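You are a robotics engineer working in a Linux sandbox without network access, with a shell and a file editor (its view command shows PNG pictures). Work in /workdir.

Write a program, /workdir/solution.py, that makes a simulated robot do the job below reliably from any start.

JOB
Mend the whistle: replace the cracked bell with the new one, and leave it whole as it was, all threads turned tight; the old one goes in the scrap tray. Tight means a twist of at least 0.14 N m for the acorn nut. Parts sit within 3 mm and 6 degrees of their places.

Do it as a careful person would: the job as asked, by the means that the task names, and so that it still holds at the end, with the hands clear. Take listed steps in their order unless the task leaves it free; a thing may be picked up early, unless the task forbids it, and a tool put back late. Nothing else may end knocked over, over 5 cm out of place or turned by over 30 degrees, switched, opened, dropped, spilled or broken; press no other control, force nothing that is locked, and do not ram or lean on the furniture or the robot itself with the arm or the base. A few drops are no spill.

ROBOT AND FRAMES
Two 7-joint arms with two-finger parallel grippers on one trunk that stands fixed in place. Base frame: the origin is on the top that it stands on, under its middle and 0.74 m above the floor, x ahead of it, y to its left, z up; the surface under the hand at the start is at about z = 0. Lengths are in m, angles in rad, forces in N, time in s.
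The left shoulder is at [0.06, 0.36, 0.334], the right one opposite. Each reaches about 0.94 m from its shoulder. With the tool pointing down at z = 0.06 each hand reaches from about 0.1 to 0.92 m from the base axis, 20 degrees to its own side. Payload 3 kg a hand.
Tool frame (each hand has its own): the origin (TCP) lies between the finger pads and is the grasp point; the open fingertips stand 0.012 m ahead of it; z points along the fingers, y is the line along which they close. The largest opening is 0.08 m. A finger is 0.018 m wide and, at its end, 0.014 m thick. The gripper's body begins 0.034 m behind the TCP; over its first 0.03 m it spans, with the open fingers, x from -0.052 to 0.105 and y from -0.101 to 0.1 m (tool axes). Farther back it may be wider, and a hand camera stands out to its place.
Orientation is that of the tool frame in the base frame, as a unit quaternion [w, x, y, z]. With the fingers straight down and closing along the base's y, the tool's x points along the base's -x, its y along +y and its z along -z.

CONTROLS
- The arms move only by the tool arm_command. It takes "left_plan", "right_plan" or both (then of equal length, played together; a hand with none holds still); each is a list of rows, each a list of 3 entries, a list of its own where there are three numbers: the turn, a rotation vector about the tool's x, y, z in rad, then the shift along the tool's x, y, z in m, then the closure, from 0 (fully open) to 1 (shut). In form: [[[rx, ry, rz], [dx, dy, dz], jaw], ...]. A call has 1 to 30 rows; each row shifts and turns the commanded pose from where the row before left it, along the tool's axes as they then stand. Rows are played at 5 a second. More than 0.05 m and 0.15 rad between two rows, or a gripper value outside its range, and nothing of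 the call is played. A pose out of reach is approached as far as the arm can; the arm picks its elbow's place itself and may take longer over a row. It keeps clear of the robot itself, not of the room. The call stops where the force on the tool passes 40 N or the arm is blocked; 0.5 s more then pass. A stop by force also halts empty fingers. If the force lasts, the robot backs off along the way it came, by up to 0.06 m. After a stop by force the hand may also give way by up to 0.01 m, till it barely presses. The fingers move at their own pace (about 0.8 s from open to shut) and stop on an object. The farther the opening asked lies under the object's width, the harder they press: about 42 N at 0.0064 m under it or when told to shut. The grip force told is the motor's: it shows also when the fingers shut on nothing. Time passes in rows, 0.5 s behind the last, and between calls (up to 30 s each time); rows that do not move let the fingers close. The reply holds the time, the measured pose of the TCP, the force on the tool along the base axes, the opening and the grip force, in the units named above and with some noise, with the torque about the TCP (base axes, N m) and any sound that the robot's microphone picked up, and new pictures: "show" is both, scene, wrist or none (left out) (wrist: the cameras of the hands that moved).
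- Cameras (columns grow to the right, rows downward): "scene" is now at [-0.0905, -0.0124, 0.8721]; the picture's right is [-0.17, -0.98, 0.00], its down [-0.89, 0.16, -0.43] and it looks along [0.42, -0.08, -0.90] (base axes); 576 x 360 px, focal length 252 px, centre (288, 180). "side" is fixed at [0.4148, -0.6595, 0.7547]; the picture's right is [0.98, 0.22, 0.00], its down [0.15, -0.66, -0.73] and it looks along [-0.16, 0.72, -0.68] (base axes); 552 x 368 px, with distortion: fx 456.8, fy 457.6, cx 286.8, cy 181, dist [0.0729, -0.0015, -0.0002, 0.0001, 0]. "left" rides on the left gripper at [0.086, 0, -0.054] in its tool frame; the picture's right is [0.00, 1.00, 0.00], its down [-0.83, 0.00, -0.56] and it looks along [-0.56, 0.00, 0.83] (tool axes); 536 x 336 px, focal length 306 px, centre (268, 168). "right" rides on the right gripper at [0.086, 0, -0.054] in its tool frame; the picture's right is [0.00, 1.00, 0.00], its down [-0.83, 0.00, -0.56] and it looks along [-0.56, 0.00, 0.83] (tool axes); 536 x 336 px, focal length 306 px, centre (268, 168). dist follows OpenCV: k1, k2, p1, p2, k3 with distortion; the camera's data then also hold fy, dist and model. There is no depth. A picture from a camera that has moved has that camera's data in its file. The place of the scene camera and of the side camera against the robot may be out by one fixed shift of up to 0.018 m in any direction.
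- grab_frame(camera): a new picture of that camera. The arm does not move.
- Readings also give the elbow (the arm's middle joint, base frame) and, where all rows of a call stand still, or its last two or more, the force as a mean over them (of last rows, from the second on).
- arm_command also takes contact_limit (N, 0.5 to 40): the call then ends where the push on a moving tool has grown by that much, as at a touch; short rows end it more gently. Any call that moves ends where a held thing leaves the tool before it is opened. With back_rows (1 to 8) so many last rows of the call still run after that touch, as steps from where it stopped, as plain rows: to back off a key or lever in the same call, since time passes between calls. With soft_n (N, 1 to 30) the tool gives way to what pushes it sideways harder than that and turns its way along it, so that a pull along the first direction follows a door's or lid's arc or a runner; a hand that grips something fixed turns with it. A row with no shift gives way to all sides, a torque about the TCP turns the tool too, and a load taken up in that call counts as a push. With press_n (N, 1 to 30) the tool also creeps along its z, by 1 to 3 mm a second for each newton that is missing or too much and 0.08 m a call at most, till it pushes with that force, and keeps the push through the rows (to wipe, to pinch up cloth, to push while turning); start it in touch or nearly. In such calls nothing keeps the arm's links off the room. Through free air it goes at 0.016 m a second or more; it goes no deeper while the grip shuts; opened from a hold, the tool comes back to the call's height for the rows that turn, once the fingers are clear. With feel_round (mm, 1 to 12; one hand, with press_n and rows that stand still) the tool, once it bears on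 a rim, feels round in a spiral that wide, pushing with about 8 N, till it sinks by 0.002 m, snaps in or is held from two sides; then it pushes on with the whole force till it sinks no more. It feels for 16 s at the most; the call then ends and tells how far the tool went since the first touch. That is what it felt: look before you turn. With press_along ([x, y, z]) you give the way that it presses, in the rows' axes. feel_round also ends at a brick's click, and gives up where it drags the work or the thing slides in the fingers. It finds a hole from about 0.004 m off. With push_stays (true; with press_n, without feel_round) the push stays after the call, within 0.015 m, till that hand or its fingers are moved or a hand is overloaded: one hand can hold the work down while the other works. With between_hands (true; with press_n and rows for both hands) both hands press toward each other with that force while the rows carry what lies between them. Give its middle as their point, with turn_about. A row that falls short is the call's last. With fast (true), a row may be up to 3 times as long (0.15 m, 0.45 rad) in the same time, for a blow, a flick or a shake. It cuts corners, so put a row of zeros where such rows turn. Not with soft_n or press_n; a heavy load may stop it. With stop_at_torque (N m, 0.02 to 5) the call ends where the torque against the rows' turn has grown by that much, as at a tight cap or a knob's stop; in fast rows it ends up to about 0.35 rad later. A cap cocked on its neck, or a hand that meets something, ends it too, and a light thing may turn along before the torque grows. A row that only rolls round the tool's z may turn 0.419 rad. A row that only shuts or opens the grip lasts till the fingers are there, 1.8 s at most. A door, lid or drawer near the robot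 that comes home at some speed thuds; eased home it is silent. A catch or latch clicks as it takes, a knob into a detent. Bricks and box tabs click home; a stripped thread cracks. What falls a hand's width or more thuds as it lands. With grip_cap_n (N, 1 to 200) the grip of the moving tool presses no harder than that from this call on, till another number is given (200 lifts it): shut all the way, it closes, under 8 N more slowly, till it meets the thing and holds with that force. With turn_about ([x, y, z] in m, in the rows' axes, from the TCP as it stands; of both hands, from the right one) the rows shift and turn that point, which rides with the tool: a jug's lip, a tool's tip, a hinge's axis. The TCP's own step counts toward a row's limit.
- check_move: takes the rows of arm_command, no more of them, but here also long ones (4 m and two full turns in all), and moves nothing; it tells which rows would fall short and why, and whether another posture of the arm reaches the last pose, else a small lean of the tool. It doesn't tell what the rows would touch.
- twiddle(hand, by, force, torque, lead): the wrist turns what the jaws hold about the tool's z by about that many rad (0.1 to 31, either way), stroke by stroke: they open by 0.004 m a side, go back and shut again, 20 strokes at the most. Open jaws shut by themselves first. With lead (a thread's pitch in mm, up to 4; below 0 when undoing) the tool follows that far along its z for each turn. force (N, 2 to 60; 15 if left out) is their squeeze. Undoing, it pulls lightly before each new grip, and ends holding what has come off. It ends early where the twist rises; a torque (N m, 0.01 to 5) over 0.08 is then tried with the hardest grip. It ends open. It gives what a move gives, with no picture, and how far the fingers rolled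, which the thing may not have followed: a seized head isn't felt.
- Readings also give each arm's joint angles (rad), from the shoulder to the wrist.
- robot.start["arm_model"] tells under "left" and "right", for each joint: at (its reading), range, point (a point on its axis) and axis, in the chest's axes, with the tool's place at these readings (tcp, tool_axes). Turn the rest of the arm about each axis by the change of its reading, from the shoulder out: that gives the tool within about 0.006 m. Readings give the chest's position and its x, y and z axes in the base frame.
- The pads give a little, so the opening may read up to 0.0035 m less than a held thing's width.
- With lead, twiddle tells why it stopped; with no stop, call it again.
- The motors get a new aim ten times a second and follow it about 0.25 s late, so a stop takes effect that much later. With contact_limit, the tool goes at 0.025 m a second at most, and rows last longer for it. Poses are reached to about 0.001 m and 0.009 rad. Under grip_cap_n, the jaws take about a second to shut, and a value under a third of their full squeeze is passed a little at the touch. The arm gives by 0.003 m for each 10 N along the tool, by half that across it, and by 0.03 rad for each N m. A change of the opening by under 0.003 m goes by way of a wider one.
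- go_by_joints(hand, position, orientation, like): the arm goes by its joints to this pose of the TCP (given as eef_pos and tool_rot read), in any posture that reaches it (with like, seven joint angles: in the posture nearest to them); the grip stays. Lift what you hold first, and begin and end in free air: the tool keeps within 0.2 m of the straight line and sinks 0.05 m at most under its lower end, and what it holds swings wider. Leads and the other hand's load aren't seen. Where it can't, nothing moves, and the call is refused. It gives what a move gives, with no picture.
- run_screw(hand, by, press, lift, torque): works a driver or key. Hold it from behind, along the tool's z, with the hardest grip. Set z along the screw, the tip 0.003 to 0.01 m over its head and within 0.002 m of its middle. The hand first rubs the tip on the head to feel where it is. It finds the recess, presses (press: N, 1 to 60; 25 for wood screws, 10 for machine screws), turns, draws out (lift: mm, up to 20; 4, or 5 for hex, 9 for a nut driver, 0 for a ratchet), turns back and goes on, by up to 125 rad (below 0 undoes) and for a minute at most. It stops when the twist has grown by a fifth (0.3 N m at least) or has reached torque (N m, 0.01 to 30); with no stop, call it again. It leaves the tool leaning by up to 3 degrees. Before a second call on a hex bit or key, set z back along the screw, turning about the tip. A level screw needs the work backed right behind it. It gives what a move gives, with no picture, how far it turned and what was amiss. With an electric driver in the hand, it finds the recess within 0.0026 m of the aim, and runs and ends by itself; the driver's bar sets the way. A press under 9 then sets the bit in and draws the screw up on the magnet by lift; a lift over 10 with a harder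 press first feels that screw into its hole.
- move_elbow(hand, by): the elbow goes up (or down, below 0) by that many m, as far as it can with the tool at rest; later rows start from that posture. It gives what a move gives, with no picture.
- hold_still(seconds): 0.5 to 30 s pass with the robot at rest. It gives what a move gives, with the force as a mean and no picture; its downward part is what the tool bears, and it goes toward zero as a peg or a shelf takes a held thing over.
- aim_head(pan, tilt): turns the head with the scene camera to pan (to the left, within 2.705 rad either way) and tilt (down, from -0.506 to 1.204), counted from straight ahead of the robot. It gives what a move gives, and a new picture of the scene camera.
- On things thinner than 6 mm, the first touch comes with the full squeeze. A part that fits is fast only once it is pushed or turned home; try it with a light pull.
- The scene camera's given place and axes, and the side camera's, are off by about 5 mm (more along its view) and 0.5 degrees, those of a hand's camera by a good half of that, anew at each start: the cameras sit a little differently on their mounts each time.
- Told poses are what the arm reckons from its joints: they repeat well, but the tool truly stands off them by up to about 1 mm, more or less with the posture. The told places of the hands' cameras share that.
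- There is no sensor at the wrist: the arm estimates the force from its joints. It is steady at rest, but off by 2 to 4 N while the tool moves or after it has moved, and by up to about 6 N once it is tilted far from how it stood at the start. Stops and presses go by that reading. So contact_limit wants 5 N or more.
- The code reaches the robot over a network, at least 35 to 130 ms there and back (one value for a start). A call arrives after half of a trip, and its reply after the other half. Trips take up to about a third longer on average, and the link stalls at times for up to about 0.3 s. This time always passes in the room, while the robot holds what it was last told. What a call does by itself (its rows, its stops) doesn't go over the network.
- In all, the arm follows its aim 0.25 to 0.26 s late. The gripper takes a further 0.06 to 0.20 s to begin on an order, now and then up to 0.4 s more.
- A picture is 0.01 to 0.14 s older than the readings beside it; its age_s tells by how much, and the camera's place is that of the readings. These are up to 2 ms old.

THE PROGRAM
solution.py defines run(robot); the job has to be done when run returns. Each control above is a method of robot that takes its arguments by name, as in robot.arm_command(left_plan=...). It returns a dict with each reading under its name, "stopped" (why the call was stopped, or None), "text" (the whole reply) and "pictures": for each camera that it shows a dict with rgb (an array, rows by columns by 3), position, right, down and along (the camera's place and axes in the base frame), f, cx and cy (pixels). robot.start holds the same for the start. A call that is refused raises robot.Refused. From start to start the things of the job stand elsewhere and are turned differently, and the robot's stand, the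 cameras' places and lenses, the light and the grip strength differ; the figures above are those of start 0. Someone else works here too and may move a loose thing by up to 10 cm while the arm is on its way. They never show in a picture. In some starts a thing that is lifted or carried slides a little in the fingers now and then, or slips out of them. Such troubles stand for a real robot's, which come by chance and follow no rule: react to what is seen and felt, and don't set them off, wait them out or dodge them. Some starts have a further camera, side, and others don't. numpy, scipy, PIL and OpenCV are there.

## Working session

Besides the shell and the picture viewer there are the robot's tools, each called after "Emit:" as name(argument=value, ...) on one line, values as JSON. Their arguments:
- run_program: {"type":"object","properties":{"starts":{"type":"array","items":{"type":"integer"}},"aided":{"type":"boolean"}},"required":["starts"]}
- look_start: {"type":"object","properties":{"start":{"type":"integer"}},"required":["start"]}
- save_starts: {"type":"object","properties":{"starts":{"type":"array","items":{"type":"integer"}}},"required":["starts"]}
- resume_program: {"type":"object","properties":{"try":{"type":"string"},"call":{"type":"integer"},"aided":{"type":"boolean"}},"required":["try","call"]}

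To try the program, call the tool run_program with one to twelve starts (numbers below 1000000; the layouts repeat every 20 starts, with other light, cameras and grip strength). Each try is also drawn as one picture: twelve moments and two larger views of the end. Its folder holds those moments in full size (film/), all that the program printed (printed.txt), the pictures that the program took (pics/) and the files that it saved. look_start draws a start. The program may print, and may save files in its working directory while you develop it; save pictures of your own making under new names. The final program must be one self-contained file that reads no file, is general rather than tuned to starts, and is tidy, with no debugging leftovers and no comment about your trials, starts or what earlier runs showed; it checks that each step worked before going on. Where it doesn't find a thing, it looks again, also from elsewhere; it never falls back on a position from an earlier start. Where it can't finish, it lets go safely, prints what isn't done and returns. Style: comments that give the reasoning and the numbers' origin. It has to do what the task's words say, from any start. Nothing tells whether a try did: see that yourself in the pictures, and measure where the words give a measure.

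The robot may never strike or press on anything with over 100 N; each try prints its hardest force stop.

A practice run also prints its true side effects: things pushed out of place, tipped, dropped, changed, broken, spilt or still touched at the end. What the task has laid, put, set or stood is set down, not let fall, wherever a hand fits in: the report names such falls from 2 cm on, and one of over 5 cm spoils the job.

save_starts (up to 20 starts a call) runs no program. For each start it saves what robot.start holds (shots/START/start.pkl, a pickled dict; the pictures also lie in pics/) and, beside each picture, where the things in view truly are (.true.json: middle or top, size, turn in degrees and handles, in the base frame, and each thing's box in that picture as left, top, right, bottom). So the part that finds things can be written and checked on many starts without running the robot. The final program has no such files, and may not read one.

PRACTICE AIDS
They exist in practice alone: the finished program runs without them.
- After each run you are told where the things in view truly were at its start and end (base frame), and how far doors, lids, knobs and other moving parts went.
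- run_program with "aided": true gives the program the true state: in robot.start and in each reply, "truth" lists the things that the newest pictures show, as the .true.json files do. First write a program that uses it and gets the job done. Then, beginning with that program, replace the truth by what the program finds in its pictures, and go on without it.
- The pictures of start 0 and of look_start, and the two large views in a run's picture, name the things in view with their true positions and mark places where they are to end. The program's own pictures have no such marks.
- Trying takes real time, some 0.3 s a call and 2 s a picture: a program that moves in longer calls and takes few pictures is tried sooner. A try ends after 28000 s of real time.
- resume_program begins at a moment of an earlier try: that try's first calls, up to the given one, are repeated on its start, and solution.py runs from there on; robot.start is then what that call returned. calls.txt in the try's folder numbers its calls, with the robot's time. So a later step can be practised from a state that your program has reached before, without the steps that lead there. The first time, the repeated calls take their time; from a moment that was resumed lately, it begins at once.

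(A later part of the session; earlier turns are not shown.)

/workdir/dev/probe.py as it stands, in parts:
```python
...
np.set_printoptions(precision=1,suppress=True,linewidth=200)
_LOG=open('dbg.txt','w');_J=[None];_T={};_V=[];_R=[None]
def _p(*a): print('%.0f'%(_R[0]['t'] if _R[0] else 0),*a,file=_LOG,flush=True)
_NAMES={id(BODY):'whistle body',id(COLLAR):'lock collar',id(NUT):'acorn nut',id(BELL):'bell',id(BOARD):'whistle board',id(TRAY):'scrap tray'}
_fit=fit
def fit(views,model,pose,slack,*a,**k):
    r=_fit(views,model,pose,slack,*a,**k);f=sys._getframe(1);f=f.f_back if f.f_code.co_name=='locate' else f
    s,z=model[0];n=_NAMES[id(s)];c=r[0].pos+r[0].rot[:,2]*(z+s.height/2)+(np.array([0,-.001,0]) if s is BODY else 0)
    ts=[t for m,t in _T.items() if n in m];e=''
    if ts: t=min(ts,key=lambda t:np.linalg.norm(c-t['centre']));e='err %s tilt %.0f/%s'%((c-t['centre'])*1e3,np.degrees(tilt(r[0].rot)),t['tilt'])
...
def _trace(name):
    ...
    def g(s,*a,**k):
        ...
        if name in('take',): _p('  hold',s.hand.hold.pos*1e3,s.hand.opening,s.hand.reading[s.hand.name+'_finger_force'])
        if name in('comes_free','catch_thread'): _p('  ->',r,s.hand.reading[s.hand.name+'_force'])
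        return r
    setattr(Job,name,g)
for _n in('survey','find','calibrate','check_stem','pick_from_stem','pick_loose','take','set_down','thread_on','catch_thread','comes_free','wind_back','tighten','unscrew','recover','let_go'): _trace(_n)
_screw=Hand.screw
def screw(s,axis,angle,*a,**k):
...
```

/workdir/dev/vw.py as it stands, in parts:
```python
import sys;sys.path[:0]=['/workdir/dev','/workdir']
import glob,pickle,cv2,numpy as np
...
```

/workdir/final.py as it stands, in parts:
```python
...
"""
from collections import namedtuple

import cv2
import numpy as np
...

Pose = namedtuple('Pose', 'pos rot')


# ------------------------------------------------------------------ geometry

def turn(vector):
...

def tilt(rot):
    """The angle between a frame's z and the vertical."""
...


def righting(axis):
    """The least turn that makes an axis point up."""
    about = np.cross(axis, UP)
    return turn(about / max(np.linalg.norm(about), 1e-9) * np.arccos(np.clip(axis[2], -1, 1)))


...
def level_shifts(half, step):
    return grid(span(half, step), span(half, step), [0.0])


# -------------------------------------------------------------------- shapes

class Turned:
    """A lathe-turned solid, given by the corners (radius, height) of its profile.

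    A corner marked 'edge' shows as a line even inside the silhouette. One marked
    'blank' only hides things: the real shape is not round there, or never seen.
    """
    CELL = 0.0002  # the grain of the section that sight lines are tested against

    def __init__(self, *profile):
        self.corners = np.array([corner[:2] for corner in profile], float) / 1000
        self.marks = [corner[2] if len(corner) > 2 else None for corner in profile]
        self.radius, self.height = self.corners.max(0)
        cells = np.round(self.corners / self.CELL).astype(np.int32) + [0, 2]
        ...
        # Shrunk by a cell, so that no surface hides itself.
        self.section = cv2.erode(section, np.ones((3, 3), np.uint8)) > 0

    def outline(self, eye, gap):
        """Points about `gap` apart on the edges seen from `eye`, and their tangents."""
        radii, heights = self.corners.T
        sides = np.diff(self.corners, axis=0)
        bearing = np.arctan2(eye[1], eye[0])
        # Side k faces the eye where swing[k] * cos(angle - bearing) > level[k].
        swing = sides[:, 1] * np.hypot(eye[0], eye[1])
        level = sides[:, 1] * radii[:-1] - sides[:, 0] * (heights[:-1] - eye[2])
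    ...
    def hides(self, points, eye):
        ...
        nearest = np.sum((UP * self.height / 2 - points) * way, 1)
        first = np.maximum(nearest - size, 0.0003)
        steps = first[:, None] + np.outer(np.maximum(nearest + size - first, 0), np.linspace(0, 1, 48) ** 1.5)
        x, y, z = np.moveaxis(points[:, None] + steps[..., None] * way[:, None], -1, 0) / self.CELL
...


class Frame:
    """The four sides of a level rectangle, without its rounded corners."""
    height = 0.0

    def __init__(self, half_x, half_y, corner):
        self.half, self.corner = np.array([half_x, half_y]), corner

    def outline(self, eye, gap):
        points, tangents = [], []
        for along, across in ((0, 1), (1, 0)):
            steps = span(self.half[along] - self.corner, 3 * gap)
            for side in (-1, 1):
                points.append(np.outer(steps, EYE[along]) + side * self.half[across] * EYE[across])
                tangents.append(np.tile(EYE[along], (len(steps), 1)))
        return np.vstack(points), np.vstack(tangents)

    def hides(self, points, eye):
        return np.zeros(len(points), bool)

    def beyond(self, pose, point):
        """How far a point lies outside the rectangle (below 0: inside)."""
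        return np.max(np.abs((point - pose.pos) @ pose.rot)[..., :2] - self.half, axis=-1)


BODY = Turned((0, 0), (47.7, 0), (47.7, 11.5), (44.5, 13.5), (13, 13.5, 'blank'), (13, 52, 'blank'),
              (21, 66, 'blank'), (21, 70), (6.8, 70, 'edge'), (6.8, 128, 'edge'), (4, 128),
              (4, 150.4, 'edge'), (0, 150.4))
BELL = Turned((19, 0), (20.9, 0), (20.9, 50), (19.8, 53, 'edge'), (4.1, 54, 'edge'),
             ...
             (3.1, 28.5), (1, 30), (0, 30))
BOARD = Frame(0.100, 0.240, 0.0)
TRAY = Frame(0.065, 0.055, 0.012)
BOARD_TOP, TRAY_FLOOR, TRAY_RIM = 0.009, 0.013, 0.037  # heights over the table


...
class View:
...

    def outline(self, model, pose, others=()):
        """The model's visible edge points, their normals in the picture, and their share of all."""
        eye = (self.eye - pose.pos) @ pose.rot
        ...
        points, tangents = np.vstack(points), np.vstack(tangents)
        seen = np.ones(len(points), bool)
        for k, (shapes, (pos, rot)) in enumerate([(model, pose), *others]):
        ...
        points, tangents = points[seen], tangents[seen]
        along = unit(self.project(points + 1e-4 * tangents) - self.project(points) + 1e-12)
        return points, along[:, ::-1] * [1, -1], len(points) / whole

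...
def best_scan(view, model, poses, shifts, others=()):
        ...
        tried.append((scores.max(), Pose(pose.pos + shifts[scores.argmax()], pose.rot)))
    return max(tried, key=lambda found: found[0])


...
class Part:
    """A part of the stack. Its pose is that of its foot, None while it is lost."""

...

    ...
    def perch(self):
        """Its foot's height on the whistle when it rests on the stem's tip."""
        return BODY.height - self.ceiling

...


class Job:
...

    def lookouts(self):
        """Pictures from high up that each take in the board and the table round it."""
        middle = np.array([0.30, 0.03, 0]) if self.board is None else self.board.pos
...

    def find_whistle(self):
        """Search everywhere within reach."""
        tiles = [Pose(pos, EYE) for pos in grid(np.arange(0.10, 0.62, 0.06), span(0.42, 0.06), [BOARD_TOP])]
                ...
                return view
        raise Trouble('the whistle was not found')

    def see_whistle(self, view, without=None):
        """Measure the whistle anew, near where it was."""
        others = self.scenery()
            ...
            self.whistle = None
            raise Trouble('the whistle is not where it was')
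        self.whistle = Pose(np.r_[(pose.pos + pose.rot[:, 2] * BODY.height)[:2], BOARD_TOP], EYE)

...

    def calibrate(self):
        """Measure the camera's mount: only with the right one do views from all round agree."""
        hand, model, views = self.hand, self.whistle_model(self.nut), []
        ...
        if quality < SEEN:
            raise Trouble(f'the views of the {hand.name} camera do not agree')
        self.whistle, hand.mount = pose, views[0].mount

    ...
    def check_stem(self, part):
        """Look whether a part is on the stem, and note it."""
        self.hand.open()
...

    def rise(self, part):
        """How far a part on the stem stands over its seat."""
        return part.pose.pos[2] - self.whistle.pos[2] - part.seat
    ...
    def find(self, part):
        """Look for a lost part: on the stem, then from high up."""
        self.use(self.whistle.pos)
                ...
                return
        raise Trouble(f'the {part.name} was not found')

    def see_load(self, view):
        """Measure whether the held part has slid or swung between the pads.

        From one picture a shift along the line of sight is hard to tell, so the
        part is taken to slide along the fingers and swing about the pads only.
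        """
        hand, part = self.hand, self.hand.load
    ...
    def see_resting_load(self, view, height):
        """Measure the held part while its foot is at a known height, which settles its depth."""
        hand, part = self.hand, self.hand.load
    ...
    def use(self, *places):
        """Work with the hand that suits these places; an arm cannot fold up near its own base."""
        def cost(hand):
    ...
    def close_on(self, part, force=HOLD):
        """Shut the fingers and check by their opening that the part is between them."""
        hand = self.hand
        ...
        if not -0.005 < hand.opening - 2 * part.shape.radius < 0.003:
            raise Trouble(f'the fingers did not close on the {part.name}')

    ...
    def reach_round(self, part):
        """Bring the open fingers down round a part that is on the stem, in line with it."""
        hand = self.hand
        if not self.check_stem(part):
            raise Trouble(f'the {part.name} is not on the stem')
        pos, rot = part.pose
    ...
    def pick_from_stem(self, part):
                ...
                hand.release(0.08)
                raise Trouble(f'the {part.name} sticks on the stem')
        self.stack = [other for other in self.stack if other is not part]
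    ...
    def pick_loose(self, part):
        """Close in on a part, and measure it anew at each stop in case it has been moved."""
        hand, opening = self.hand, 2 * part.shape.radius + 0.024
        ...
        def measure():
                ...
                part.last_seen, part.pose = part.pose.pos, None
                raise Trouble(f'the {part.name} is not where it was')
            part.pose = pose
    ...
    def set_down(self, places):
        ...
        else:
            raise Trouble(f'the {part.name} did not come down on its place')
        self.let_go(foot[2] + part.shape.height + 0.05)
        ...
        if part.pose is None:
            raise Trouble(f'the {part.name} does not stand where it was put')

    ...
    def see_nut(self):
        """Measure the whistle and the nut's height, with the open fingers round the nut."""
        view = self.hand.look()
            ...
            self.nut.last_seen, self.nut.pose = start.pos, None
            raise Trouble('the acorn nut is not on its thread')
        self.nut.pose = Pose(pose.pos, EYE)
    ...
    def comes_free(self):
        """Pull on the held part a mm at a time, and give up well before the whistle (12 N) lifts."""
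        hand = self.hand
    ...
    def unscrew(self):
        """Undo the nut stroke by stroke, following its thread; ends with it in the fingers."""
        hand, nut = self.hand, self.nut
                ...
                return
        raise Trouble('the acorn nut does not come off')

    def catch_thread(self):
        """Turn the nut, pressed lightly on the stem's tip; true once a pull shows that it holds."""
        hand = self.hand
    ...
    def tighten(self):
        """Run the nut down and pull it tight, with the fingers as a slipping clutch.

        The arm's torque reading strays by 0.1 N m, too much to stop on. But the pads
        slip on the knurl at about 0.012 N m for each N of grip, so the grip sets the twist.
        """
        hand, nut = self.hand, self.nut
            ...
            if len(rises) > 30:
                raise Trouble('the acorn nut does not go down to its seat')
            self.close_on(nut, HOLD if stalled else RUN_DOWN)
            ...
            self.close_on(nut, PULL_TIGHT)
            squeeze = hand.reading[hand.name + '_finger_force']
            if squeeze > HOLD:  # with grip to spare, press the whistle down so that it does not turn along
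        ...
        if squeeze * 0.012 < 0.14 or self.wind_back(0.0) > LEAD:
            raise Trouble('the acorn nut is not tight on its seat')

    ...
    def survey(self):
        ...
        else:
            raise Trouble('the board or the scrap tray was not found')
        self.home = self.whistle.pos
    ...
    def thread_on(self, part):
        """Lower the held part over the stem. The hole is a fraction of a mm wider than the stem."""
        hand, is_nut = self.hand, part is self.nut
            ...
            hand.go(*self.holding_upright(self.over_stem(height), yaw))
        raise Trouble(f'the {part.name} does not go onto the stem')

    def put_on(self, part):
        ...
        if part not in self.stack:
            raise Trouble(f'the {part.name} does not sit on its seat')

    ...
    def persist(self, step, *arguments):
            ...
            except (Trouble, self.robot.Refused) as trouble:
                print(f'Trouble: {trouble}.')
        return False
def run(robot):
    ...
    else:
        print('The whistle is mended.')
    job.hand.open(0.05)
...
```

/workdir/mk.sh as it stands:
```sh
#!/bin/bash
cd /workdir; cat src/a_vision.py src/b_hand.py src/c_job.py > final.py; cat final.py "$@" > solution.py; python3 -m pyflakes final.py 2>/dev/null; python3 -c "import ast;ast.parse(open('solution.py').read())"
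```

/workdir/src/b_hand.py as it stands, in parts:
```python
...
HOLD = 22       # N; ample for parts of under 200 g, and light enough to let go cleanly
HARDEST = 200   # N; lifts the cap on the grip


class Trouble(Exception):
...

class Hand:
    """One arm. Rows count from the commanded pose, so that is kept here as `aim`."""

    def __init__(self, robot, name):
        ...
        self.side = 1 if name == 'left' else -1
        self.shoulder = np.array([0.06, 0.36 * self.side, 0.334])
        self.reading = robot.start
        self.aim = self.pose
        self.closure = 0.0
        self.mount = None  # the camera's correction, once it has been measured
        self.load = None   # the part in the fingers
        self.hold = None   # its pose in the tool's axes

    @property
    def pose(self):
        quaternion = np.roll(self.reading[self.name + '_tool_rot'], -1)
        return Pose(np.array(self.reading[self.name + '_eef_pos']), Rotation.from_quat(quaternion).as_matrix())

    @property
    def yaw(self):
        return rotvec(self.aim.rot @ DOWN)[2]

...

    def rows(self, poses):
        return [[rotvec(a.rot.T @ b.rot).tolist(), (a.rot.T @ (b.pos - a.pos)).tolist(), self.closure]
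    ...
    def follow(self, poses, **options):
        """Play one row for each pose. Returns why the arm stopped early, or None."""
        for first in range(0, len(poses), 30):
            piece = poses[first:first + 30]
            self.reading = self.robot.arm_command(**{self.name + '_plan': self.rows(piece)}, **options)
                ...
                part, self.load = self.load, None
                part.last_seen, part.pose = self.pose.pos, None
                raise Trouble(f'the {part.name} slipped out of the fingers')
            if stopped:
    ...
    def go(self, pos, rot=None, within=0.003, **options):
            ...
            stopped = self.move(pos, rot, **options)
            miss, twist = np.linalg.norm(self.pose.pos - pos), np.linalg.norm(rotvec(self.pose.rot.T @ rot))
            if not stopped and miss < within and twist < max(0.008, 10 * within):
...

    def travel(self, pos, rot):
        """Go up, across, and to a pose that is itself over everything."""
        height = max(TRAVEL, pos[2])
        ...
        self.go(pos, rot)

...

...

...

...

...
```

View /tmp/a.png

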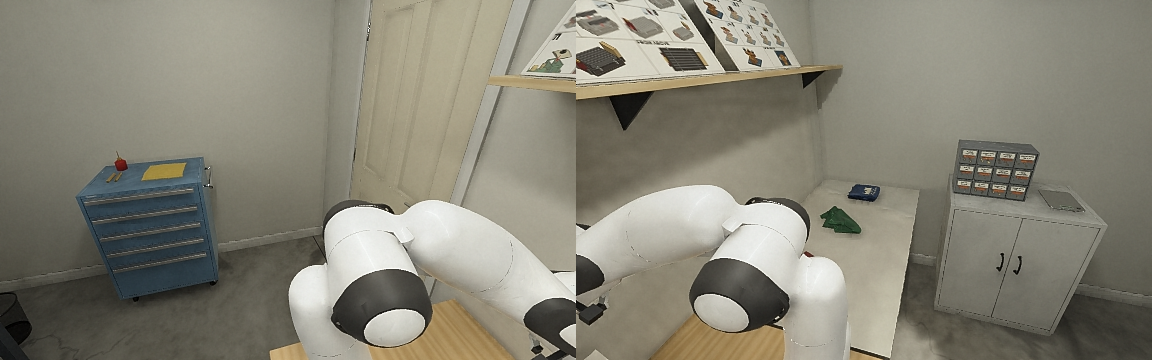

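Emit:
run_program(starts=[2,9], aided=true)

```text
start 2: the program ran to its end; ended at 441 s after 337 calls; force stops 0; side effects: wh cracked was dropped, not set down; picture: runs/027_start2/film.png
truly, at the start (base frame, m): new bell middle [0.376, 0.206, 0.036], turned -106.0 degrees; lock collar middle [0.31, 0.07, 0.147], turned -90.0 degrees; acorn nut middle [0.31, 0.07, 0.167], turned -90.0 degrees; cracked bell middle [0.31, 0.07, 0.116], turned -90.0 degrees; scrap tray top [0.3, -0.08, 0.013], turned 90.0 degrees; leaflet middle [0.547, 0.078, 0.133], turned -82.0 degrees
truly, at the end (base frame, m): new bell middle [0.374, 0.194, 0.036], turned -107.0 degrees; lock collar middle [0.266, 0.158, 0.014], turned -88.0 degrees; acorn nut middle [0.252, 0.177, 0.024], turned -31.0 degrees; cracked bell middle [0.299, -0.079, 0.04], turned -90.0 degrees; scrap tray top [0.3, -0.08, 0.013], turned 90.0 degrees; whistle body middle [0.31, 0.069, 0.085], turned -90.0 degrees; leaflet middle [0.547, 0.078, 0.133], turned -82.0 degrees; whistle board middle [0.3, 0.07, 0.005], turned -90.0 degrees; scrap tray middle [0.3, -0.08, 0.023], turned -90.0 degrees
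acorn nut from [-55.6 104.7 236. ] -> (array([-57.4, 105.3,  24. ]), 0) # 34
lock collar from [-41.5  78.5 236. ] -> (array([-44.2,  87.4,  14. ]), 0) # 39
cracked bell from [  -9.7 -149.1  236. ] -> (array([ -11.4, -149.5,   40. ]), 0) # 44
new bell from [ 10.9  22.7 236. ] -> (array([ 63.6, 123.5,  36. ]), 0) # 53

start 9: the program ran to its end; ended at 583 s after 442 calls; force stops 0; side effects: wh cracked was dropped, not set down; picture: runs/027_start9/film.png
truly, at the start (base frame, m): new bell middle [0.217, -0.017, 0.036], turned -102.0 degrees; lock collar middle [0.31, -0.08, 0.147], turned -90.0 degrees; acorn nut middle [0.31, -0.08, 0.167], turned -90.0 degrees; cracked bell middle [0.31, -0.08, 0.116], turned -90.0 degrees; scrap tray top [0.3, -0.23, 0.013], turned 90.0 degrees; leaflet middle [0.532, -0.015, 0.133], turned -90.0 degrees; whistle body middle [0.31, -0.081, 0.085], turned -90.0 degrees; scrap tray middle [0.3, -0.23, 0.023], turned -90.0 degrees; whistle board middle [0.3, -0.08, 0.005], turned -90.0 degrees
truly, at the end (base frame, m): new bell middle [0.239, -0.033, 0.036], turned -101.0 degrees; lock collar middle [0.327, -0.026, 0.014], turned 107.0 degrees; acorn nut middle [0.316, 0.01, 0.024], turned -175.0 degrees; cracked bell middle [0.307, -0.091, 0.135], turned 115.0 degrees; scrap tray top [0.3, -0.23, 0.013], turned 90.0 degrees; whistle body middle [0.308, -0.087, 0.085], turned 109.0 degrees; whistle board middle [0.3, -0.08, 0.005], turned -90.0 degrees; scrap tray middle [0.3, -0.23, 0.023], turned -90.0 degrees; leaflet middle [0.532, -0.015, 0.133], turned -90.0 degrees
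acorn nut from [ -0.2   0.5 215.1] -> (array([ -0.6,   0.6, 174. ]), 0) # 34
acorn nut from [  0.2   0.5 215.2] -> (array([ -0. ,   0.8, 174. ]), 0) # 39
acorn nut from [ -0.3   0.6 215.1] -> (array([ -0.6,  -0.9, 174. ]), 0) # 44
acorn nut from [  4.9  98.3 236. ] -> (array([ 7.1, 93.9, 24. ]), 0) # 49
lock collar from [ 18.7  55.9 236. ] -> (array([19.4, 61.9, 14. ]), 0) # 54
cracked bell from [ -1.6 -28.2 236. ] -> (array([ -0.8,  -2.7, 135. ]), 31) # 59
new bell from [-68.2  52.5 236. ] -> (array([-68.8,  55.4,  36. ]), 0) # 67
```

```bash
cd /workdir; grep -v ' fit ' runs/027_start9/dbg.txt | tail -52 | cut -c1-140; python3 - <<'E'
import sys;sys.path[:0]=['dev']
from vw import *
L=load('027_start9')
print([(k,truth(e).get('whistle body',{}).get('yaw')) for k,e in enumerate(L) if k>30 and k%2==0])
E
python3 dev/vw.py 027_start9 1 54 55 58 59 60 67
```

```text
233 wind_back right
240   rise 7.13 rel -100.0 body 1.0 [-0.3 -0.9]
240 take acorn nut right
242   hold [-0.9 -0.4 12.8] 0.021 26.4
246 comes_free right
251   -> True [0.2, -1.1, -0.8]
268 check_stem acorn nut right
273 pick_from_stem acorn nut right
273 check_stem acorn nut right
281 unscrew right
281 wind_back right
288   rise 7.01 rel 72.0 body 1.0 [-0.8 -1.1]
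288 take acorn nut right
290   hold [-1.  -0.4 13. ] 0.021 25.9
294 comes_free right
299   -> True [0.9, 1.4, -0.6]
315 check_stem acorn nut right
321 pick_from_stem acorn nut right
321 check_stem acorn nut right
330 unscrew right
330 wind_back right
337   rise 7.43 rel 74.0 body 54.0 [-0.2 -1.4]
337 take acorn nut right
339   hold [-0.3 -0.3 12.2] 0.021 25.6
343 comes_free right
348   -> True [-1.0, -0.5, 0.4]
364 check_stem acorn nut right
370 pick_from_stem acorn nut right
370 check_stem acorn nut right
378 unscrew right
378 wind_back right
385   rise 7.43 rel 75.0 body 156.0 [-0.9 -3.2]
385 take acorn nut right
387   hold [-0.2 -0.5 12.8] 0.0213 26.0
391 comes_free right
396   -> True [-0.6, -0.5, 0.7]
425 pick_from_stem lock collar right
425 check_stem lock collar right
437 take lock collar right
440   hold [ 0.2 -0.3 12.6] 0.0227 20.1
440 comes_free right
445   -> True [-1.0, 0.1, 1.4]
473 pick_from_stem cracked bell right
473 check_stem cracked bell right
487 take cracked bell right
490   hold [ 0.3 -0.5 42.6] 0.0418 20.5
490 comes_free right
495   -> True [1.5, 0.0, 0.8]
513 check_stem cracked bell right
530 pick_loose new bell right
552 take new bell right
555   hold [-0.6 -0.6 44. ] 0.0418 20.7
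[(32, -89.0), (34, -89.0), (36, -89.0), (38, -89.0), (40, -36.0), (42, -36.0), (44, 66.0), (46, 66.0), (48, 66.0), (50, 109.0), (52, 109.0), (54, 109.0), (56, 109.0), (58, 109.0), (60, 109.0), (62, 109.0), (64, 109.0), (66, 109.0), (68, 109.0)]
```

View /tmp/a.png

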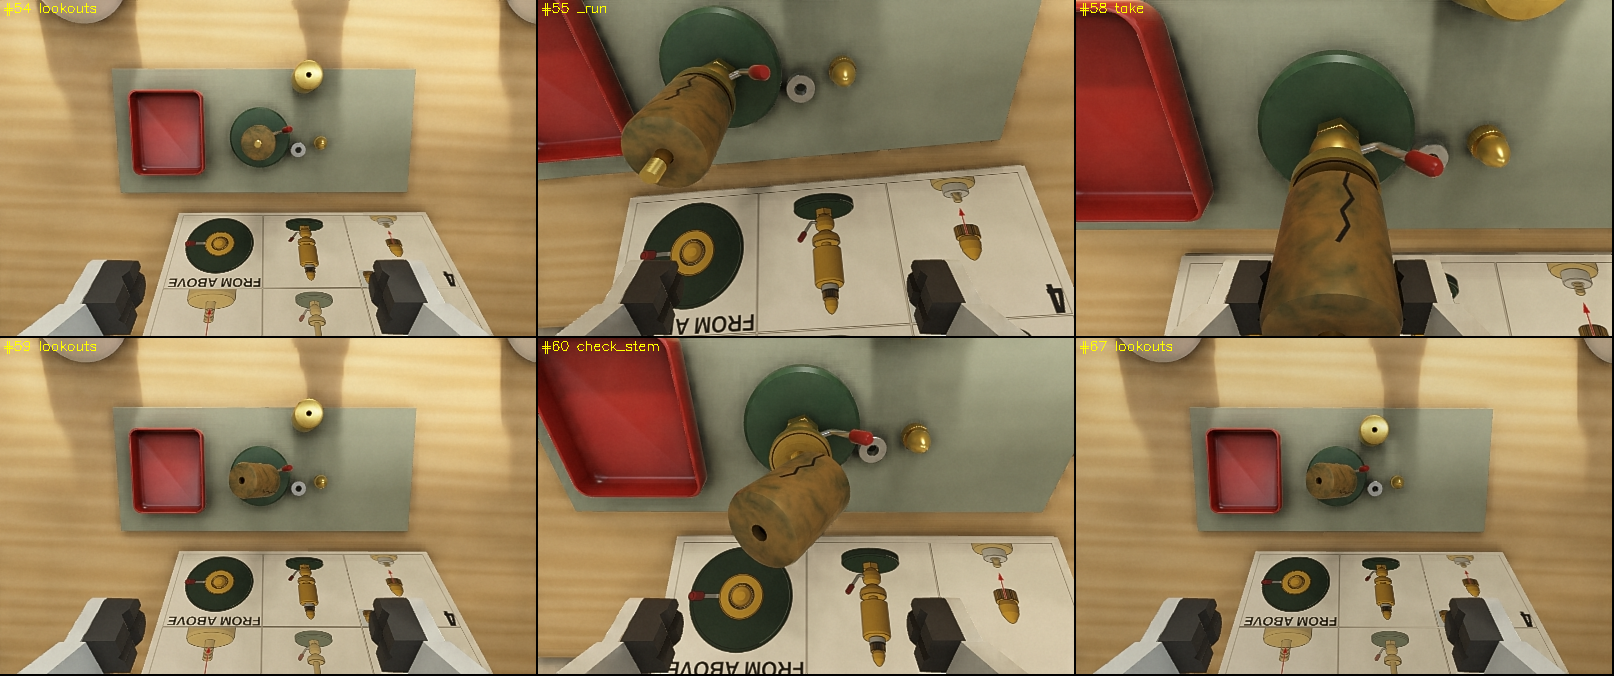

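```bash
cd /workdir; cp -r src src_v1; python3 - <<'E'
import re
s=open('src/a_vision.py').read()
def rep(a,b):
    global s
    assert s.count(a)==1,(s.count(a),a)
    s=s.replace(a,b)
rep('''def righting(axis):
    """The least turn that makes an axis point up."""
    about = np.cross(axis, UP)
    return turn(about / max(np.linalg.norm(about), 1e-9) * np.arccos(np.clip(axis[2], -1, 1)))
''','''def between(a, b):
    """The angle between two frames."""
    return np.linalg.norm(rotvec(a.T @ b))


def righting(axis, lean=0.0):
    """The least turn that makes an axis point up, or lean by so much."""
    about = unit(np.cross(axis, UP) + [0, 1e-9, 0])
    return turn(about * (np.arccos(np.clip(axis[2], -1, 1)) - lean))


def attitudes(leans, step):
    """Frames whose z leans by each of these angles, in directions about `step` apart."""
    return [turn(UP * heading) @ turn([0, lean, 0]) for lean in leans
            for heading in np.linspace(0, 2 * np.pi, 1 + int(2 * np.pi * np.sin(lean) / step), endpoint=False)]
''')
rep('''    return grid(span(half, step), span(half, step), [0.0])
''','''    return grid(span(half, step), span(half, step), [0.0])


def ring(radius, height, count):
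    angles = np.linspace(0, 2 * np.pi, count, endpoint=False)
    return np.c_[radius * np.cos(angles), radius * np.sin(angles), np.full(count, height)]


def block(low, high, gap):
    """Points on the faces of a box."""
    points = grid(*(np.linspace(a, b, int((b - a) / gap) + 2) for a, b in zip(low, high)))
    return points[np.any((points == low) | (points == high), axis=1)]


def placed(points, pose):
    return pose.pos + points @ pose.rot.T
''')
rep('''        self.section = cv2.erode(section, np.ones((3, 3), np.uint8)) > 0
''','''        self.section = cv2.erode(section, np.ones((3, 3), np.uint8)) > 0
        self.surface = np.vstack([ring(r, z, 1 + int(2 * np.pi * r / 0.001))
                                  for a, b in zip(self.corners, self.corners[1:])
                                  for r, z in np.linspace(a, b, 2 + int(np.linalg.norm(b - a) / 0.001))])

    def reach(self, way):
        """How far it extends from its foot in a direction, given in its own axes."""
        return np.max(self.corners @ [np.hypot(way[0], way[1]), way[2]])
''')
a=s.index('class Frame:');b=s.index('    def beyond(')
s=s[:a]+'''class Frame:
    """A rectangle as seen from above. It may slope up along its x, or be sunk inside a rim."""
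    height = 0.0

    def __init__(self, half_x, half_y, corner=0.0, slope=0.0, depth=0.0):
        self.half, self.corner, self.slope = np.array([half_x, half_y]), corner, slope
        self.plane = np.array([[1, 0, slope], [0, 1, 0]])
        flat = grid(span(half_x, 0.001), span(half_y, 0.001))
        self.surface = flat @ self.plane - np.outer(np.all(np.abs(flat) < self.half - 0.006, axis=1), UP * depth)

    def outline(self, eye, gap):
        """Points on the four sides without the rounded corners, and their tangents."""
        points, tangents = [], []
        for along, across in ((0, 1), (1, 0)):
            steps = span(self.half[along] - self.corner, 3 * gap)
            for side in (-1, 1):
                points.append(np.outer(steps, self.plane[along]) + side * self.half[across] * self.plane[across])
                tangents.append(np.tile(unit(self.plane[along]), (len(steps), 1)))
        return np.vstack(points), np.vstack(tangents)

    def hides(self, points, eye):
        """Which of the points lie behind the rectangle."""
        over, eye_over = (p[..., 2] - self.slope * p[..., 0] for p in (points, eye))
        cuts = points + (eye - points) * (over / (over - eye_over))[:, None]
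        return (over * np.sign(eye_over) < -0.001) & np.all(np.abs(cuts[:, :2]) < self.half, axis=1)

'''+s[b:]
rep('''BOARD = Frame(0.100, 0.240, 0.0)
TRAY = Frame(0.065, 0.055, 0.012)
BOARD_TOP, TRAY_FLOOR, TRAY_RIM = 0.009, 0.013, 0.037  # heights over the table
''','''LEVER = ring(0.043, 0.065, 72)  # where the knob of the whistle's lever may be
BOARD_TOP, TRAY_FLOOR, TRAY_RIM, LEAFLET_MIDDLE = 0.009, 0.013, 0.037, 0.133  # heights over the table
BOARD = Frame(0.100, 0.240)
TRAY = Frame(0.065, 0.055, corner=0.012, depth=TRAY_RIM - TRAY_FLOOR)
LEAFLET = Frame(0.096, 0.210, slope=LEAFLET_MIDDLE / 0.096)


class Terrain:
    """The height of things over the table, as a map seen from above."""
    CELL = 0.002
    CORNER, SIZE = np.array([-0.3, -0.9]), np.array([600, 900])

    def __init__(self, points):
        self.maps = {0: np.zeros(self.SIZE, np.float32)}
        np.maximum.at(self.maps[0], self.cells(points), points[:, 2])

    def cells(self, points):
        cells = np.clip((points[..., :2] - self.CORNER) / self.CELL, 0, self.SIZE - 1).astype(int)
        return cells[..., 0], cells[..., 1]

    def height(self, points, margin=0):
        """The greatest height within a margin round each point."""
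        if margin not in self.maps:
            width = 2 * round(margin / self.CELL) + 1
            self.maps[margin] = cv2.dilate(self.maps[0], cv2.getStructuringElement(cv2.MORPH_ELLIPSE, (width, width)))
        return self.maps[margin][self.cells(points)]

    def under(self, points):
        """The points, brought down on what lies under them."""
        return points * [1, 1, 0] + UP * self.height(points)[..., None]
''')
a=s.index("        seen = np.ones(len(points), bool)");b=s.index("        along = unit(self.project(points + 1e-4")
s=s[:a]+'''        front = self.unhidden(points, [(model, pose)])
        points, tangents = points[front], tangents[front]
        seen = self.shows(points, others)
        points, tangents = points[seen], tangents[seen]
'''+s[b:]
rep("along[:, ::-1] * [1, -1], len(points) / whole","along[:, ::-1] * [1, -1], len(points) / max(len(seen), 1)")
rep('''    def outline(self, model, pose, others=()):
''','''    def unhidden(self, points, things):
        """Which points no thing (model, pose) stands in front of."""
        clear = np.ones(len(points), bool)
        for model, (pos, rot) in things:
            for shape, foot in model:
                base = pos + rot[:, 2] * foot
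                clear[clear] = ~shape.hides((points[clear] - base) @ rot, (self.eye - base) @ rot)
        return clear

    def shows(self, points, others):
        return self.inside(self.project(points)) & ~self.behind_fingers(points) & self.unhidden(points, others)

    def redness(self, points):
        """Lab's a at the points' pixels: about 0 on grey, 50 and more on red."""
        pixels = np.float32(self.project(points))[None]
        return cv2.remap(self.lab, pixels, None, cv2.INTER_LINEAR)[0, :, 1] / 1.5

    def outline(self, model, pose, others=()):
''')
open('src/a_vision.py','w').write(s)

s=open('src/b_hand.py').read()
rep('''        self.shoulder = np.array([0.06, 0.36 * self.side, 0.334])
''','''        self.shoulder = np.array([0.06, 0.36 * self.side, 0.334])
        # Reaching across to the middle, the wrist has as far to turn either way from this yaw.
        self.middle = -0.8 * self.side
        # A place ahead of its own base and well over the leaflet, from which all ways are open.
        self.gate = np.array([0.45, 0.42 * self.side, 0.40])
''')
rep("part.last_seen, part.pose = self.pose.pos, None\n","part.lose(self.pose.pos)\n")
rep("miss, twist = np.linalg.norm(self.pose.pos - pos), np.linalg.norm(rotvec(self.pose.rot.T @ rot))","miss, twist = np.linalg.norm(self.pose.pos - pos), between(self.pose.rot, rot)")
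a=s.index('    def travel(');b=s.index('    def open(')
s=s[:a]+'''    def travel(self, pos, rot):
        """Go up clear of everything, across, and straight down to a pose."""
        if apart(self.aim.pos, pos) > 0.02 or between(self.aim.rot, rot) > 0.2:
            if self.aim.pos[2] < TRAVEL - 0.002:
                self.go(np.r_[self.aim.pos[:2], TRAVEL])
            if abs(self.aim.pos[1]) > 0.7:
                self.go(self.gate, DOWN, step=0.04)
            over = np.r_[pos[:2], max(TRAVEL, pos[2])]
            if between(self.aim.rot, rot) > 2:  # the short way round may pass the wrist's stop
                self.go((self.aim.pos + over) / 2, facing(self.middle))
            self.go(over, rot)
        if pos[2] < TRAVEL - 0.04:
            self.go(pos, rot, contact_limit=TOUCH + 3)
        else:
            self.go(pos, rot)

    def park(self):
        """Stretch out to the side, so that the elbow too is out of the other arm's way."""
        self.travel(self.gate, DOWN)
        self.go(np.array([0.30, 0.88 * self.side, 0.40]), facing(self.side), step=0.04)

'''+s[b:]
a=s.index('    def release(');b=s.index('    def shut(')
s=s[:a]+s[b:]
a=s.index('def hand_boxes(')
s=s[:a]+'''@lru_cache(maxsize=None)
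def hand_points(width):
    """Points on the hand in the tool's axes, its fingers open round something of that width."""
    outer = (width + GAP) / 2
    finger = np.vstack([block((-0.009, width / 2, -0.012), (0.009, outer + 0.016, 0.012), 0.004),
                        block((-0.011, outer, -0.034), (0.011, outer + 0.028, -0.012), 0.006)])
    # The stated sizes with a mm to spare.
    palm = block((-0.053, -0.102, -0.110), (0.053, 0.102, -0.033), 0.009)
    camera = block((0.053, -0.026, -0.090), (0.106, 0.026, -0.033), 0.009)
    wrist = block((-0.070, -0.070, -0.300), (0.070, 0.070, -0.110), 0.025)
    return np.vstack([finger, finger * [1, -1, 1], palm, camera, wrist])
'''
rep("HARDEST = 200   # N; lifts the cap on the grip\n","HARDEST = 200   # N; lifts the cap on the grip\nGAP = 0.014     # by which the fingers open wider than a part: several times the error of seeing it\n")
open('src/b_hand.py','w').write(s)
s=open('src/a_vision.py').read()
rep("from collections import namedtuple\n","from collections import namedtuple\nfrom functools import lru_cache\n")
open('src/a_vision.py','w').write(s)
E
cat src/a_vision.py src/b_hand.py > final.py; cat > /tmp/t.py <<'E'
import sys,time;sys.path[:0]=['/workdir/dev']
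from vw import *
print(len(hand_points(0.024)))
for d in ('021_start1','021_start3','021_start4','021_start5','021_start6','021_start8','027_start2','027_start9','016_start2'):
    L=load(d);T={}
    for e in L[:8][::-1]: T.update(truth(e))
    b=Pose(np.r_[T['whistle board']['centre'][:2],BOARD_TOP],EYE);t=T['leaflet'];out=[]
    for k in [k for k,e in enumerate(L[:8]) if e['tag'] in('lookouts','calibrate')]:
        v=view(L[k],L[7]['mount']);t0=time.time()
        poses=[Pose(np.r_[b.pos[0]+.25,b.pos[1],LEAFLET_MIDDLE],turn(UP*y)) for y in span(.2,.02)]
        p,q=locate(v,[(LEAFLET,0.)],poses,grid(span(.06,.003),span(.18,.003),[0.]),STANDING_TURNED)
        out.append('%s%d q%.2f %d,%d,%d'%(L[k]['tag'][0],k,q,*((p.pos-t['centre'])[:2]*1e3),np.degrees(rotvec(p.rot)[2])-t['yaw']-90))
    W=np.r_[T['whistle body']['centre'][:2],BOARD_TOP]+[0,.001,0]
    R=np.median([view(e,L[7]['mount']).redness(W+LEVER) for e in L[:8] if e['tag']=='calibrate'],0)
    print(d,*out,sep=' | ');print('    lever',np.flatnonzero(R>25)*5,R.max().round(),np.median(R).round(),'%.1fs'%(time.time()-t0))
E
python3 /tmp/t.py
```

```text
2352
021_start1 | l0 q0.75 0,-6,0 | c1 q0.74 1,-6,0 | c2 q0.68 1,-9,0 | c3 q0.63 2,10,0 | c4 q0.77 2,-6,0 | l5 q0.73 0,-4,0 | l6 q0.79 0,-1,0
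    lever [265 270] 31.0 -1.0 0.5s
021_start3 | l0 q0.79 0,-4,0 | c1 q0.82 1,-5,0 | c2 q0.77 2,-8,0 | c3 q0.64 2,6,0 | c4 q0.74 3,-5,0 | l5 q0.82 0,-2,0 | l6 q0.84 0,1,0
    lever [265 270] 33.0 -5.0 0.4s
021_start4 | l0 q0.91 1,3,0 | l1 q0.90 1,2,0 | c2 q0.81 1,5,0 | c3 q0.60 1,-8,0 | c4 q0.74 1,2,0 | c5 q0.74 3,5,0 | l6 q0.89 1,-2,0 | l7 q0.80 0,-1,0
    lever [265 270 275] 42.0 -7.0 0.5s
021_start5 | l0 q0.81 2,5,0 | c1 q0.81 3,-3,0 | c2 q0.61 2,-9,0 | c3 q0.77 4,14,0 | c4 q0.76 3,-3,0 | l5 q0.81 3,3,0 | l6 q0.84 1,-1,0
    lever [270 275] 38.0 -7.0 0.5s
021_start6 | l0 q0.94 0,-1,0 | c1 q0.81 2,3,0 | c2 q0.93 2,0,0 | c3 q0.65 -23,162,-3 | c4 q0.76 3,3,0 | l5 q0.94 0,-1,0 | l6 q0.81 0,2,0
    lever [265 270 275] 44.0 -3.0 0.5s
021_start8 | l0 q0.66 0,-2,0 | c1 q0.74 2,-5,0 | c2 q0.51 2,-11,0 | c3 q0.68 -4,-46,0 | c4 q0.73 3,-4,0 | l5 q0.68 0,-2,0 | l6 q0.69 1,3,0 | l7 q0.72 1,-4,0
    lever [265 270] 32.0 -5.0 0.4s
027_start2 | l0 q0.79 2,-5,0 | c1 q0.83 3,-4,0 | c2 q0.69 3,-7,0 | c3 q0.65 1,12,0 | c4 q0.72 3,6,0 | l5 q0.81 2,-4,0 | l6 q0.83 1,2,0
    lever [270 275] 36.0 -6.0 0.4s
027_start9 | l0 q0.86 0,0,0 | c1 q0.79 2,-5,0 | c2 q0.55 2,-10,0 | c3 q0.79 1,7,0 | c4 q0.77 2,-5,0 | l5 q0.87 0,0,0 | l6 q0.82 1,-5,0
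    lever [265 270] 38.0 -4.0 0.4s
016_start2 | l0 q0.79 2,-5,0 | c1 q0.80 2,5,0 | c2 q0.69 3,-7,0 | c3 q0.68 1,12,0 | c4 q0.73 3,6,0 | l5 q0.80 2,-5,0 | l6 q0.83 0,3,0
    lever [270 275] 34.0 -6.0 0.4s
```

```bash
cd /workdir; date; cat > src/c_job.py <<'E'


# ----------------------------------------------------------------------- job

SEEN = 0.5        # fit quality from which a thing counts as seen: a true fit gives 0.6 to 0.9
OVER_STEM = 0.21  # TCP height for a look at the stem: clear of a part perched on its tip
PITCH = 0.00125   # the stem's end is an M8 thread
STROKE = 3.0      # what the wrist turns in one go
LEAD = PITCH * STROKE / (2 * np.pi)
RUN_DOWN = 12     # N of grip: slips on the seated nut before the whistle turns
PULL_TIGHT = 30   # N of grip: over twice the 0.14 N m asked for


class Part:
    """A part of the stack. Its pose is that of its foot, None while it is lost."""

    def __init__(self, name, shape, seat, waist, grip, rests, ceiling=0.0):
        self.name, self.shape, self.model = name, shape, [(shape, 0.0)]
        self.seat = seat        # its foot's height on the whistle
        self.waist = waist      # where the pads bear on it
        self.grip = grip        # where the TCP is then
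        self.rests = rests      # the leans at which it comes to rest on the level
        self.ceiling = ceiling  # where the stem's tip meets it from below
        self.pose = self.last_seen = None
        self.astray = False     # fallen or hemmed in since it was last set down

    def lose(self, place):
        self.pose, self.last_seen, self.astray = None, place, True

    @property
    def perch(self):
        """Its foot's height on the whistle when it rests on the stem's tip."""
        return BODY.height - self.ceiling

    @property
    def upright(self):
        return tilt(self.pose.rot) < 0.1

    def middle(self, pose=None):
        pos, rot = pose or self.pose
        return pos + rot[:, 2] * self.shape.height / 2

    def width(self, way):
        """Its size in a direction."""
        return sum(self.shape.reach(side * way @ self.pose.rot) for side in (-1, 1))

    def resting(self, spot, rot):
        """Its pose with its middle over a spot and its lowest point on that spot's level."""
        foot = spot - rot[:, 2] * self.shape.height / 2
        return Pose(np.r_[foot[:2], spot[2] + self.shape.reach(-rot[2])], rot)


class Job:
    def __init__(self, robot):
        self.robot = robot
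        self.hands = [Hand(robot, 'right'), Hand(robot, 'left')]
        self.hand = None
        # Nut and collar are held with the fingertips 1 mm over their foot; a bell is
        # held near its top, where the palm is still clear of the stem.
        level = np.pi / 2
        self.nut = Part('acorn nut', NUT, 0.1433, 0.005, 0.0132, (0, 1.8))
        self.collar = Part('lock collar', COLLAR, 0.1344, 0.005, 0.0128, (0, level))
        self.old = Part('cracked bell', BELL, 0.080, 0.043, 0.043, (0, level, np.pi), ceiling=0.050)
        self.new = Part('new bell', BELL, 0.080, 0.043, 0.043, (0, level, np.pi), ceiling=0.050)
        self.parts = [self.nut, self.collar, self.old, self.new]
        self.stack = [self.old, self.collar, self.nut]  # what is seated on the stem, from below
        self.mended = [self.new, self.collar, self.nut]
        self.tight = False
        self.whistle = self.home = self.lever = self.board = self.tray = self.leaflet = None
        self.failures = []  # (hand, tool pose) of attempts that went wrong
        self.attempt = None

    # ---- what is known

    def whistle_model(self, without=None):
        parts = [part for part in self.stack if part is not without]
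        return [(BODY, 0.0)] + [(part.shape, part.seat) for part in parts]

    def loose(self, without=None):
        """The parts off their seats, the held one too, as (model, pose)."""
        return [(part.model, self.hand.load_pose if part is self.hand.load else part.pose)
                for part in self.parts if part is not without and part.pose and part not in self.stack]

    def scenery(self, without=None):
        """What may hide a loose part, as (model, pose)."""
        leaflet = [([(LEAFLET, 0.0)], self.leaflet)] if self.leaflet else []
        return [(self.whistle_model(), self.whistle), *leaflet, *self.loose(without)]

    def ground(self):
        """Points on all that a part can come to rest on or against."""
        frames = [(BOARD, self.board), (TRAY, self.tray), (LEAFLET, self.leaflet)]
        return ([placed(frame.surface, pose) for frame, pose in frames if pose]
                + [placed(shape.surface + UP * foot, self.whistle) for shape, foot in self.whistle_model()])

    def floor(self):
        return Terrain(np.vstack(self.ground()))

    def obstacles(self, without):
        """All that a hand must keep off while it handles a part."""
        arm = np.vstack([self.lever * [share, share, 1] for share in (0.6, 1)])
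        lever = (arm[:, None] + level_shifts(0.010, 0.002)).reshape(-1, 3) + UP * 0.012
        parts = [placed(model[0][0].surface, pose) for model, pose in self.loose(without)]
        return Terrain(np.vstack([*self.ground(), placed(lever, self.whistle), *parts]))

    def over_stem(self, height):
        return np.r_[self.whistle.pos[:2], height]

    def on_stem(self, part):
        return part.middle()[2] > BODY.height / 2 and apart(part.middle(), self.whistle.pos) < 0.012

    def in_tray(self, part):
        return TRAY.beyond(self.tray, part.middle()) < -0.8 * part.shape.radius

    def rise(self, part):
        """How far a part on the stem stands over its seat."""
        return part.pose.pos[2] - self.whistle.pos[2] - part.seat

    def is_seated(self, part):
        """On its seat, or for the nut at least a turn onto its thread."""
        most = part.perch - part.seat - 1.5 * PITCH if part is self.nut else 0.0015
        return apart(part.pose.pos, self.whistle.pos) < 0.001 and self.rise(part) < most

    # ---- seeing the whistle and its surroundings

    def lookouts(self):
        """Pictures from high up that each take in the board and the table round it."""
        middle = np.array([0.30, 0.03, 0]) if self.board is None else self.board.pos
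        for dx, dy in ((0, 0), (0, 0.18), (0, -0.18), (0.12, 0), (-0.08, 0), (0.12, 0.33), (0.12, -0.33)):
            # Leant by 0.45 the camera looks nearly straight down.
            pose = Pose(np.array([middle[0] + 0.04 + dx, middle[1] + dy, 0.42]), facing(0, 0.45))
            if self.hand.reaches([pose]):
                self.hand.travel(*pose)
                yield self.hand.look()

    def find_whistle(self):
        """Search everywhere within reach."""
        tiles = [Pose(pos, EYE) for pos in grid(np.arange(0.10, 0.62, 0.06), span(0.42, 0.06), [BOARD_TOP])]
        for view in self.lookouts():
            pose, quality = locate(view, self.whistle_model(self.nut), tiles, level_shifts(0.03, 0.0025), STANDING)
            if quality > SEEN - 0.05:
                self.whistle = pose
                return
        raise Trouble('the whistle was not found')

    def see_whistle(self, view, without=None):
        """Measure the whistle anew, near where it was."""
        others = self.loose()
        if without in self.stack and without.pose:
            others.append((without.model, without.pose))
        # The told pose of the camera is off by a few mrad, which shows as a lean of the whistle.
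        # What counts is where its top is, so the lean is fitted too whenever the top is in sight.
        pose, quality = locate(view, self.whistle_model(without), [self.whistle], level_shifts(0.012, 0.001),
                               STANDING if self.hand.load else LEANING, others)
        if quality < SEEN - 0.1:
            self.whistle = None
            raise Trouble('the whistle is not where it was')
        self.whistle = Pose(np.r_[(pose.pos + pose.rot[:, 2] * BODY.height)[:2], BOARD_TOP], EYE)

    def calibrate(self):
        """Measure the camera's mount: only with the right one do views from all round agree."""
        hand, views = self.hand, []
        for height, yaw in ((0.30, 0), (OVER_STEM, 0.7), (OVER_STEM, -1.7), (OVER_STEM, -0.5)):
            hand.travel(self.over_stem(height), facing(yaw * hand.side))
            views.append(hand.look())
            if len(views) == 1:
                self.see_whistle(views[0])
        model = self.whistle_model(None if self.home is None else self.nut)  # once turned, its height is open
        pose, quality = fit(views, model, self.whistle, STANDING, self.loose(), MOUNT,
                            reaches=(14, 12, 10, 8, 6, 4, 3, 2, 2, 2))
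        if quality < SEEN:
            raise Trouble(f'the views of the {hand.name} camera do not agree')
        self.whistle, hand.mount = pose, views[0].mount
        # The lever's knob is red in most views; the tray lies behind that place in one at most.
        knob = np.median([view.redness(placed(LEVER, pose)) for view in views], axis=0) > 20
        self.lever = LEVER[knob] if knob.any() else LEVER

    def see_frame(self, view, frame, middle, half, yaws, others=()):
        """A rectangle within half[0], half[1] of a point along the board's axes: its pose, or None."""
        axes = self.board.rot if self.board else EYE
        poses = [Pose(middle, axes @ turn(UP * yaw)) for yaw in yaws]
        shifts = grid(span(half[0], 0.003), span(half[1], 0.003), [0.0]) @ axes.T
        pose, quality = locate(view, [(frame, 0.0)], poses, shifts, STANDING_TURNED, others)
        return pose if quality > SEEN - 0.05 else None

    def see_table(self, view):
        """Look for the board under the whistle, the tray on it, and the leaflet behind it."""
        self.board = self.board or self.see_frame(view, BOARD, self.whistle.pos, (0.11, 0.11), span(0.4, 0.02))
        if self.board:
            foot = self.board.pos * [1, 1, 0]
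            self.tray = self.see_frame(view, TRAY, foot + UP * TRAY_RIM, (0.15, 0.27), span(1.5, 0.1), self.loose())
            behind = foot + self.board.rot @ [0.27, 0, LEAFLET_MIDDLE]
            self.leaflet = self.leaflet or self.see_frame(view, LEAFLET, behind, (0.08, 0.18), span(0.2, 0.02))
        return self.tray is not None

    def survey(self):
        if self.whistle is None:
            if self.hand is None:
                self.use(np.array([0.30, 0.03, 0]))
            self.find_whistle()
            self.board = None
        if not (self.hand.load and self.hand.mount is not None):
            self.use(self.whistle.pos)
        if not any(self.see_table(view) for view in self.lookouts()):
            raise Trouble('the board or the scrap tray was not found')
        self.home = self.whistle.pos
        for part in self.stack:
            part.pose = Pose(self.whistle.pos + UP * part.seat, EYE)

    # ---- seeing the parts

    def see_on_stem(self, view, part):
        """The part's pose if it is on the stem: threaded over it, or hanging on its tip."""
        others = [([(BODY, 0.0)], self.whistle)]
        seat = Pose(self.whistle.pos + UP * part.seat, EYE)
        heights = np.outer(np.arange(-0.001, part.perch - part.seat + 0.001, 0.0003), UP)
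        threaded, quality = locate(view, part.model, [seat], heights, RISING, others)
        if quality < SEEN + 0.15:
            half = part.shape.height / 2
            middle = self.whistle.pos + UP * (part.perch + half - 0.002)
            poses = [Pose(middle - rot[:, 2] * half, rot) for rot in attitudes(np.arange(0, 0.65, 0.1), 0.12)]
            shifts = grid(span(0.009, 0.001), span(0.009, 0.001), span(0.004, 0.002))
            hanging, better = locate(view, part.model, poses, shifts, FREE, others)
            if better > max(quality, SEEN) + 0.1:
                return hanging
        return threaded if quality > SEEN else None

    def check_stem(self, part):
        """Look whether a part is on the stem, and note it."""
        self.hand.open()
        self.hand.travel(self.over_stem(OVER_STEM), DOWN)
        view = self.hand.look()
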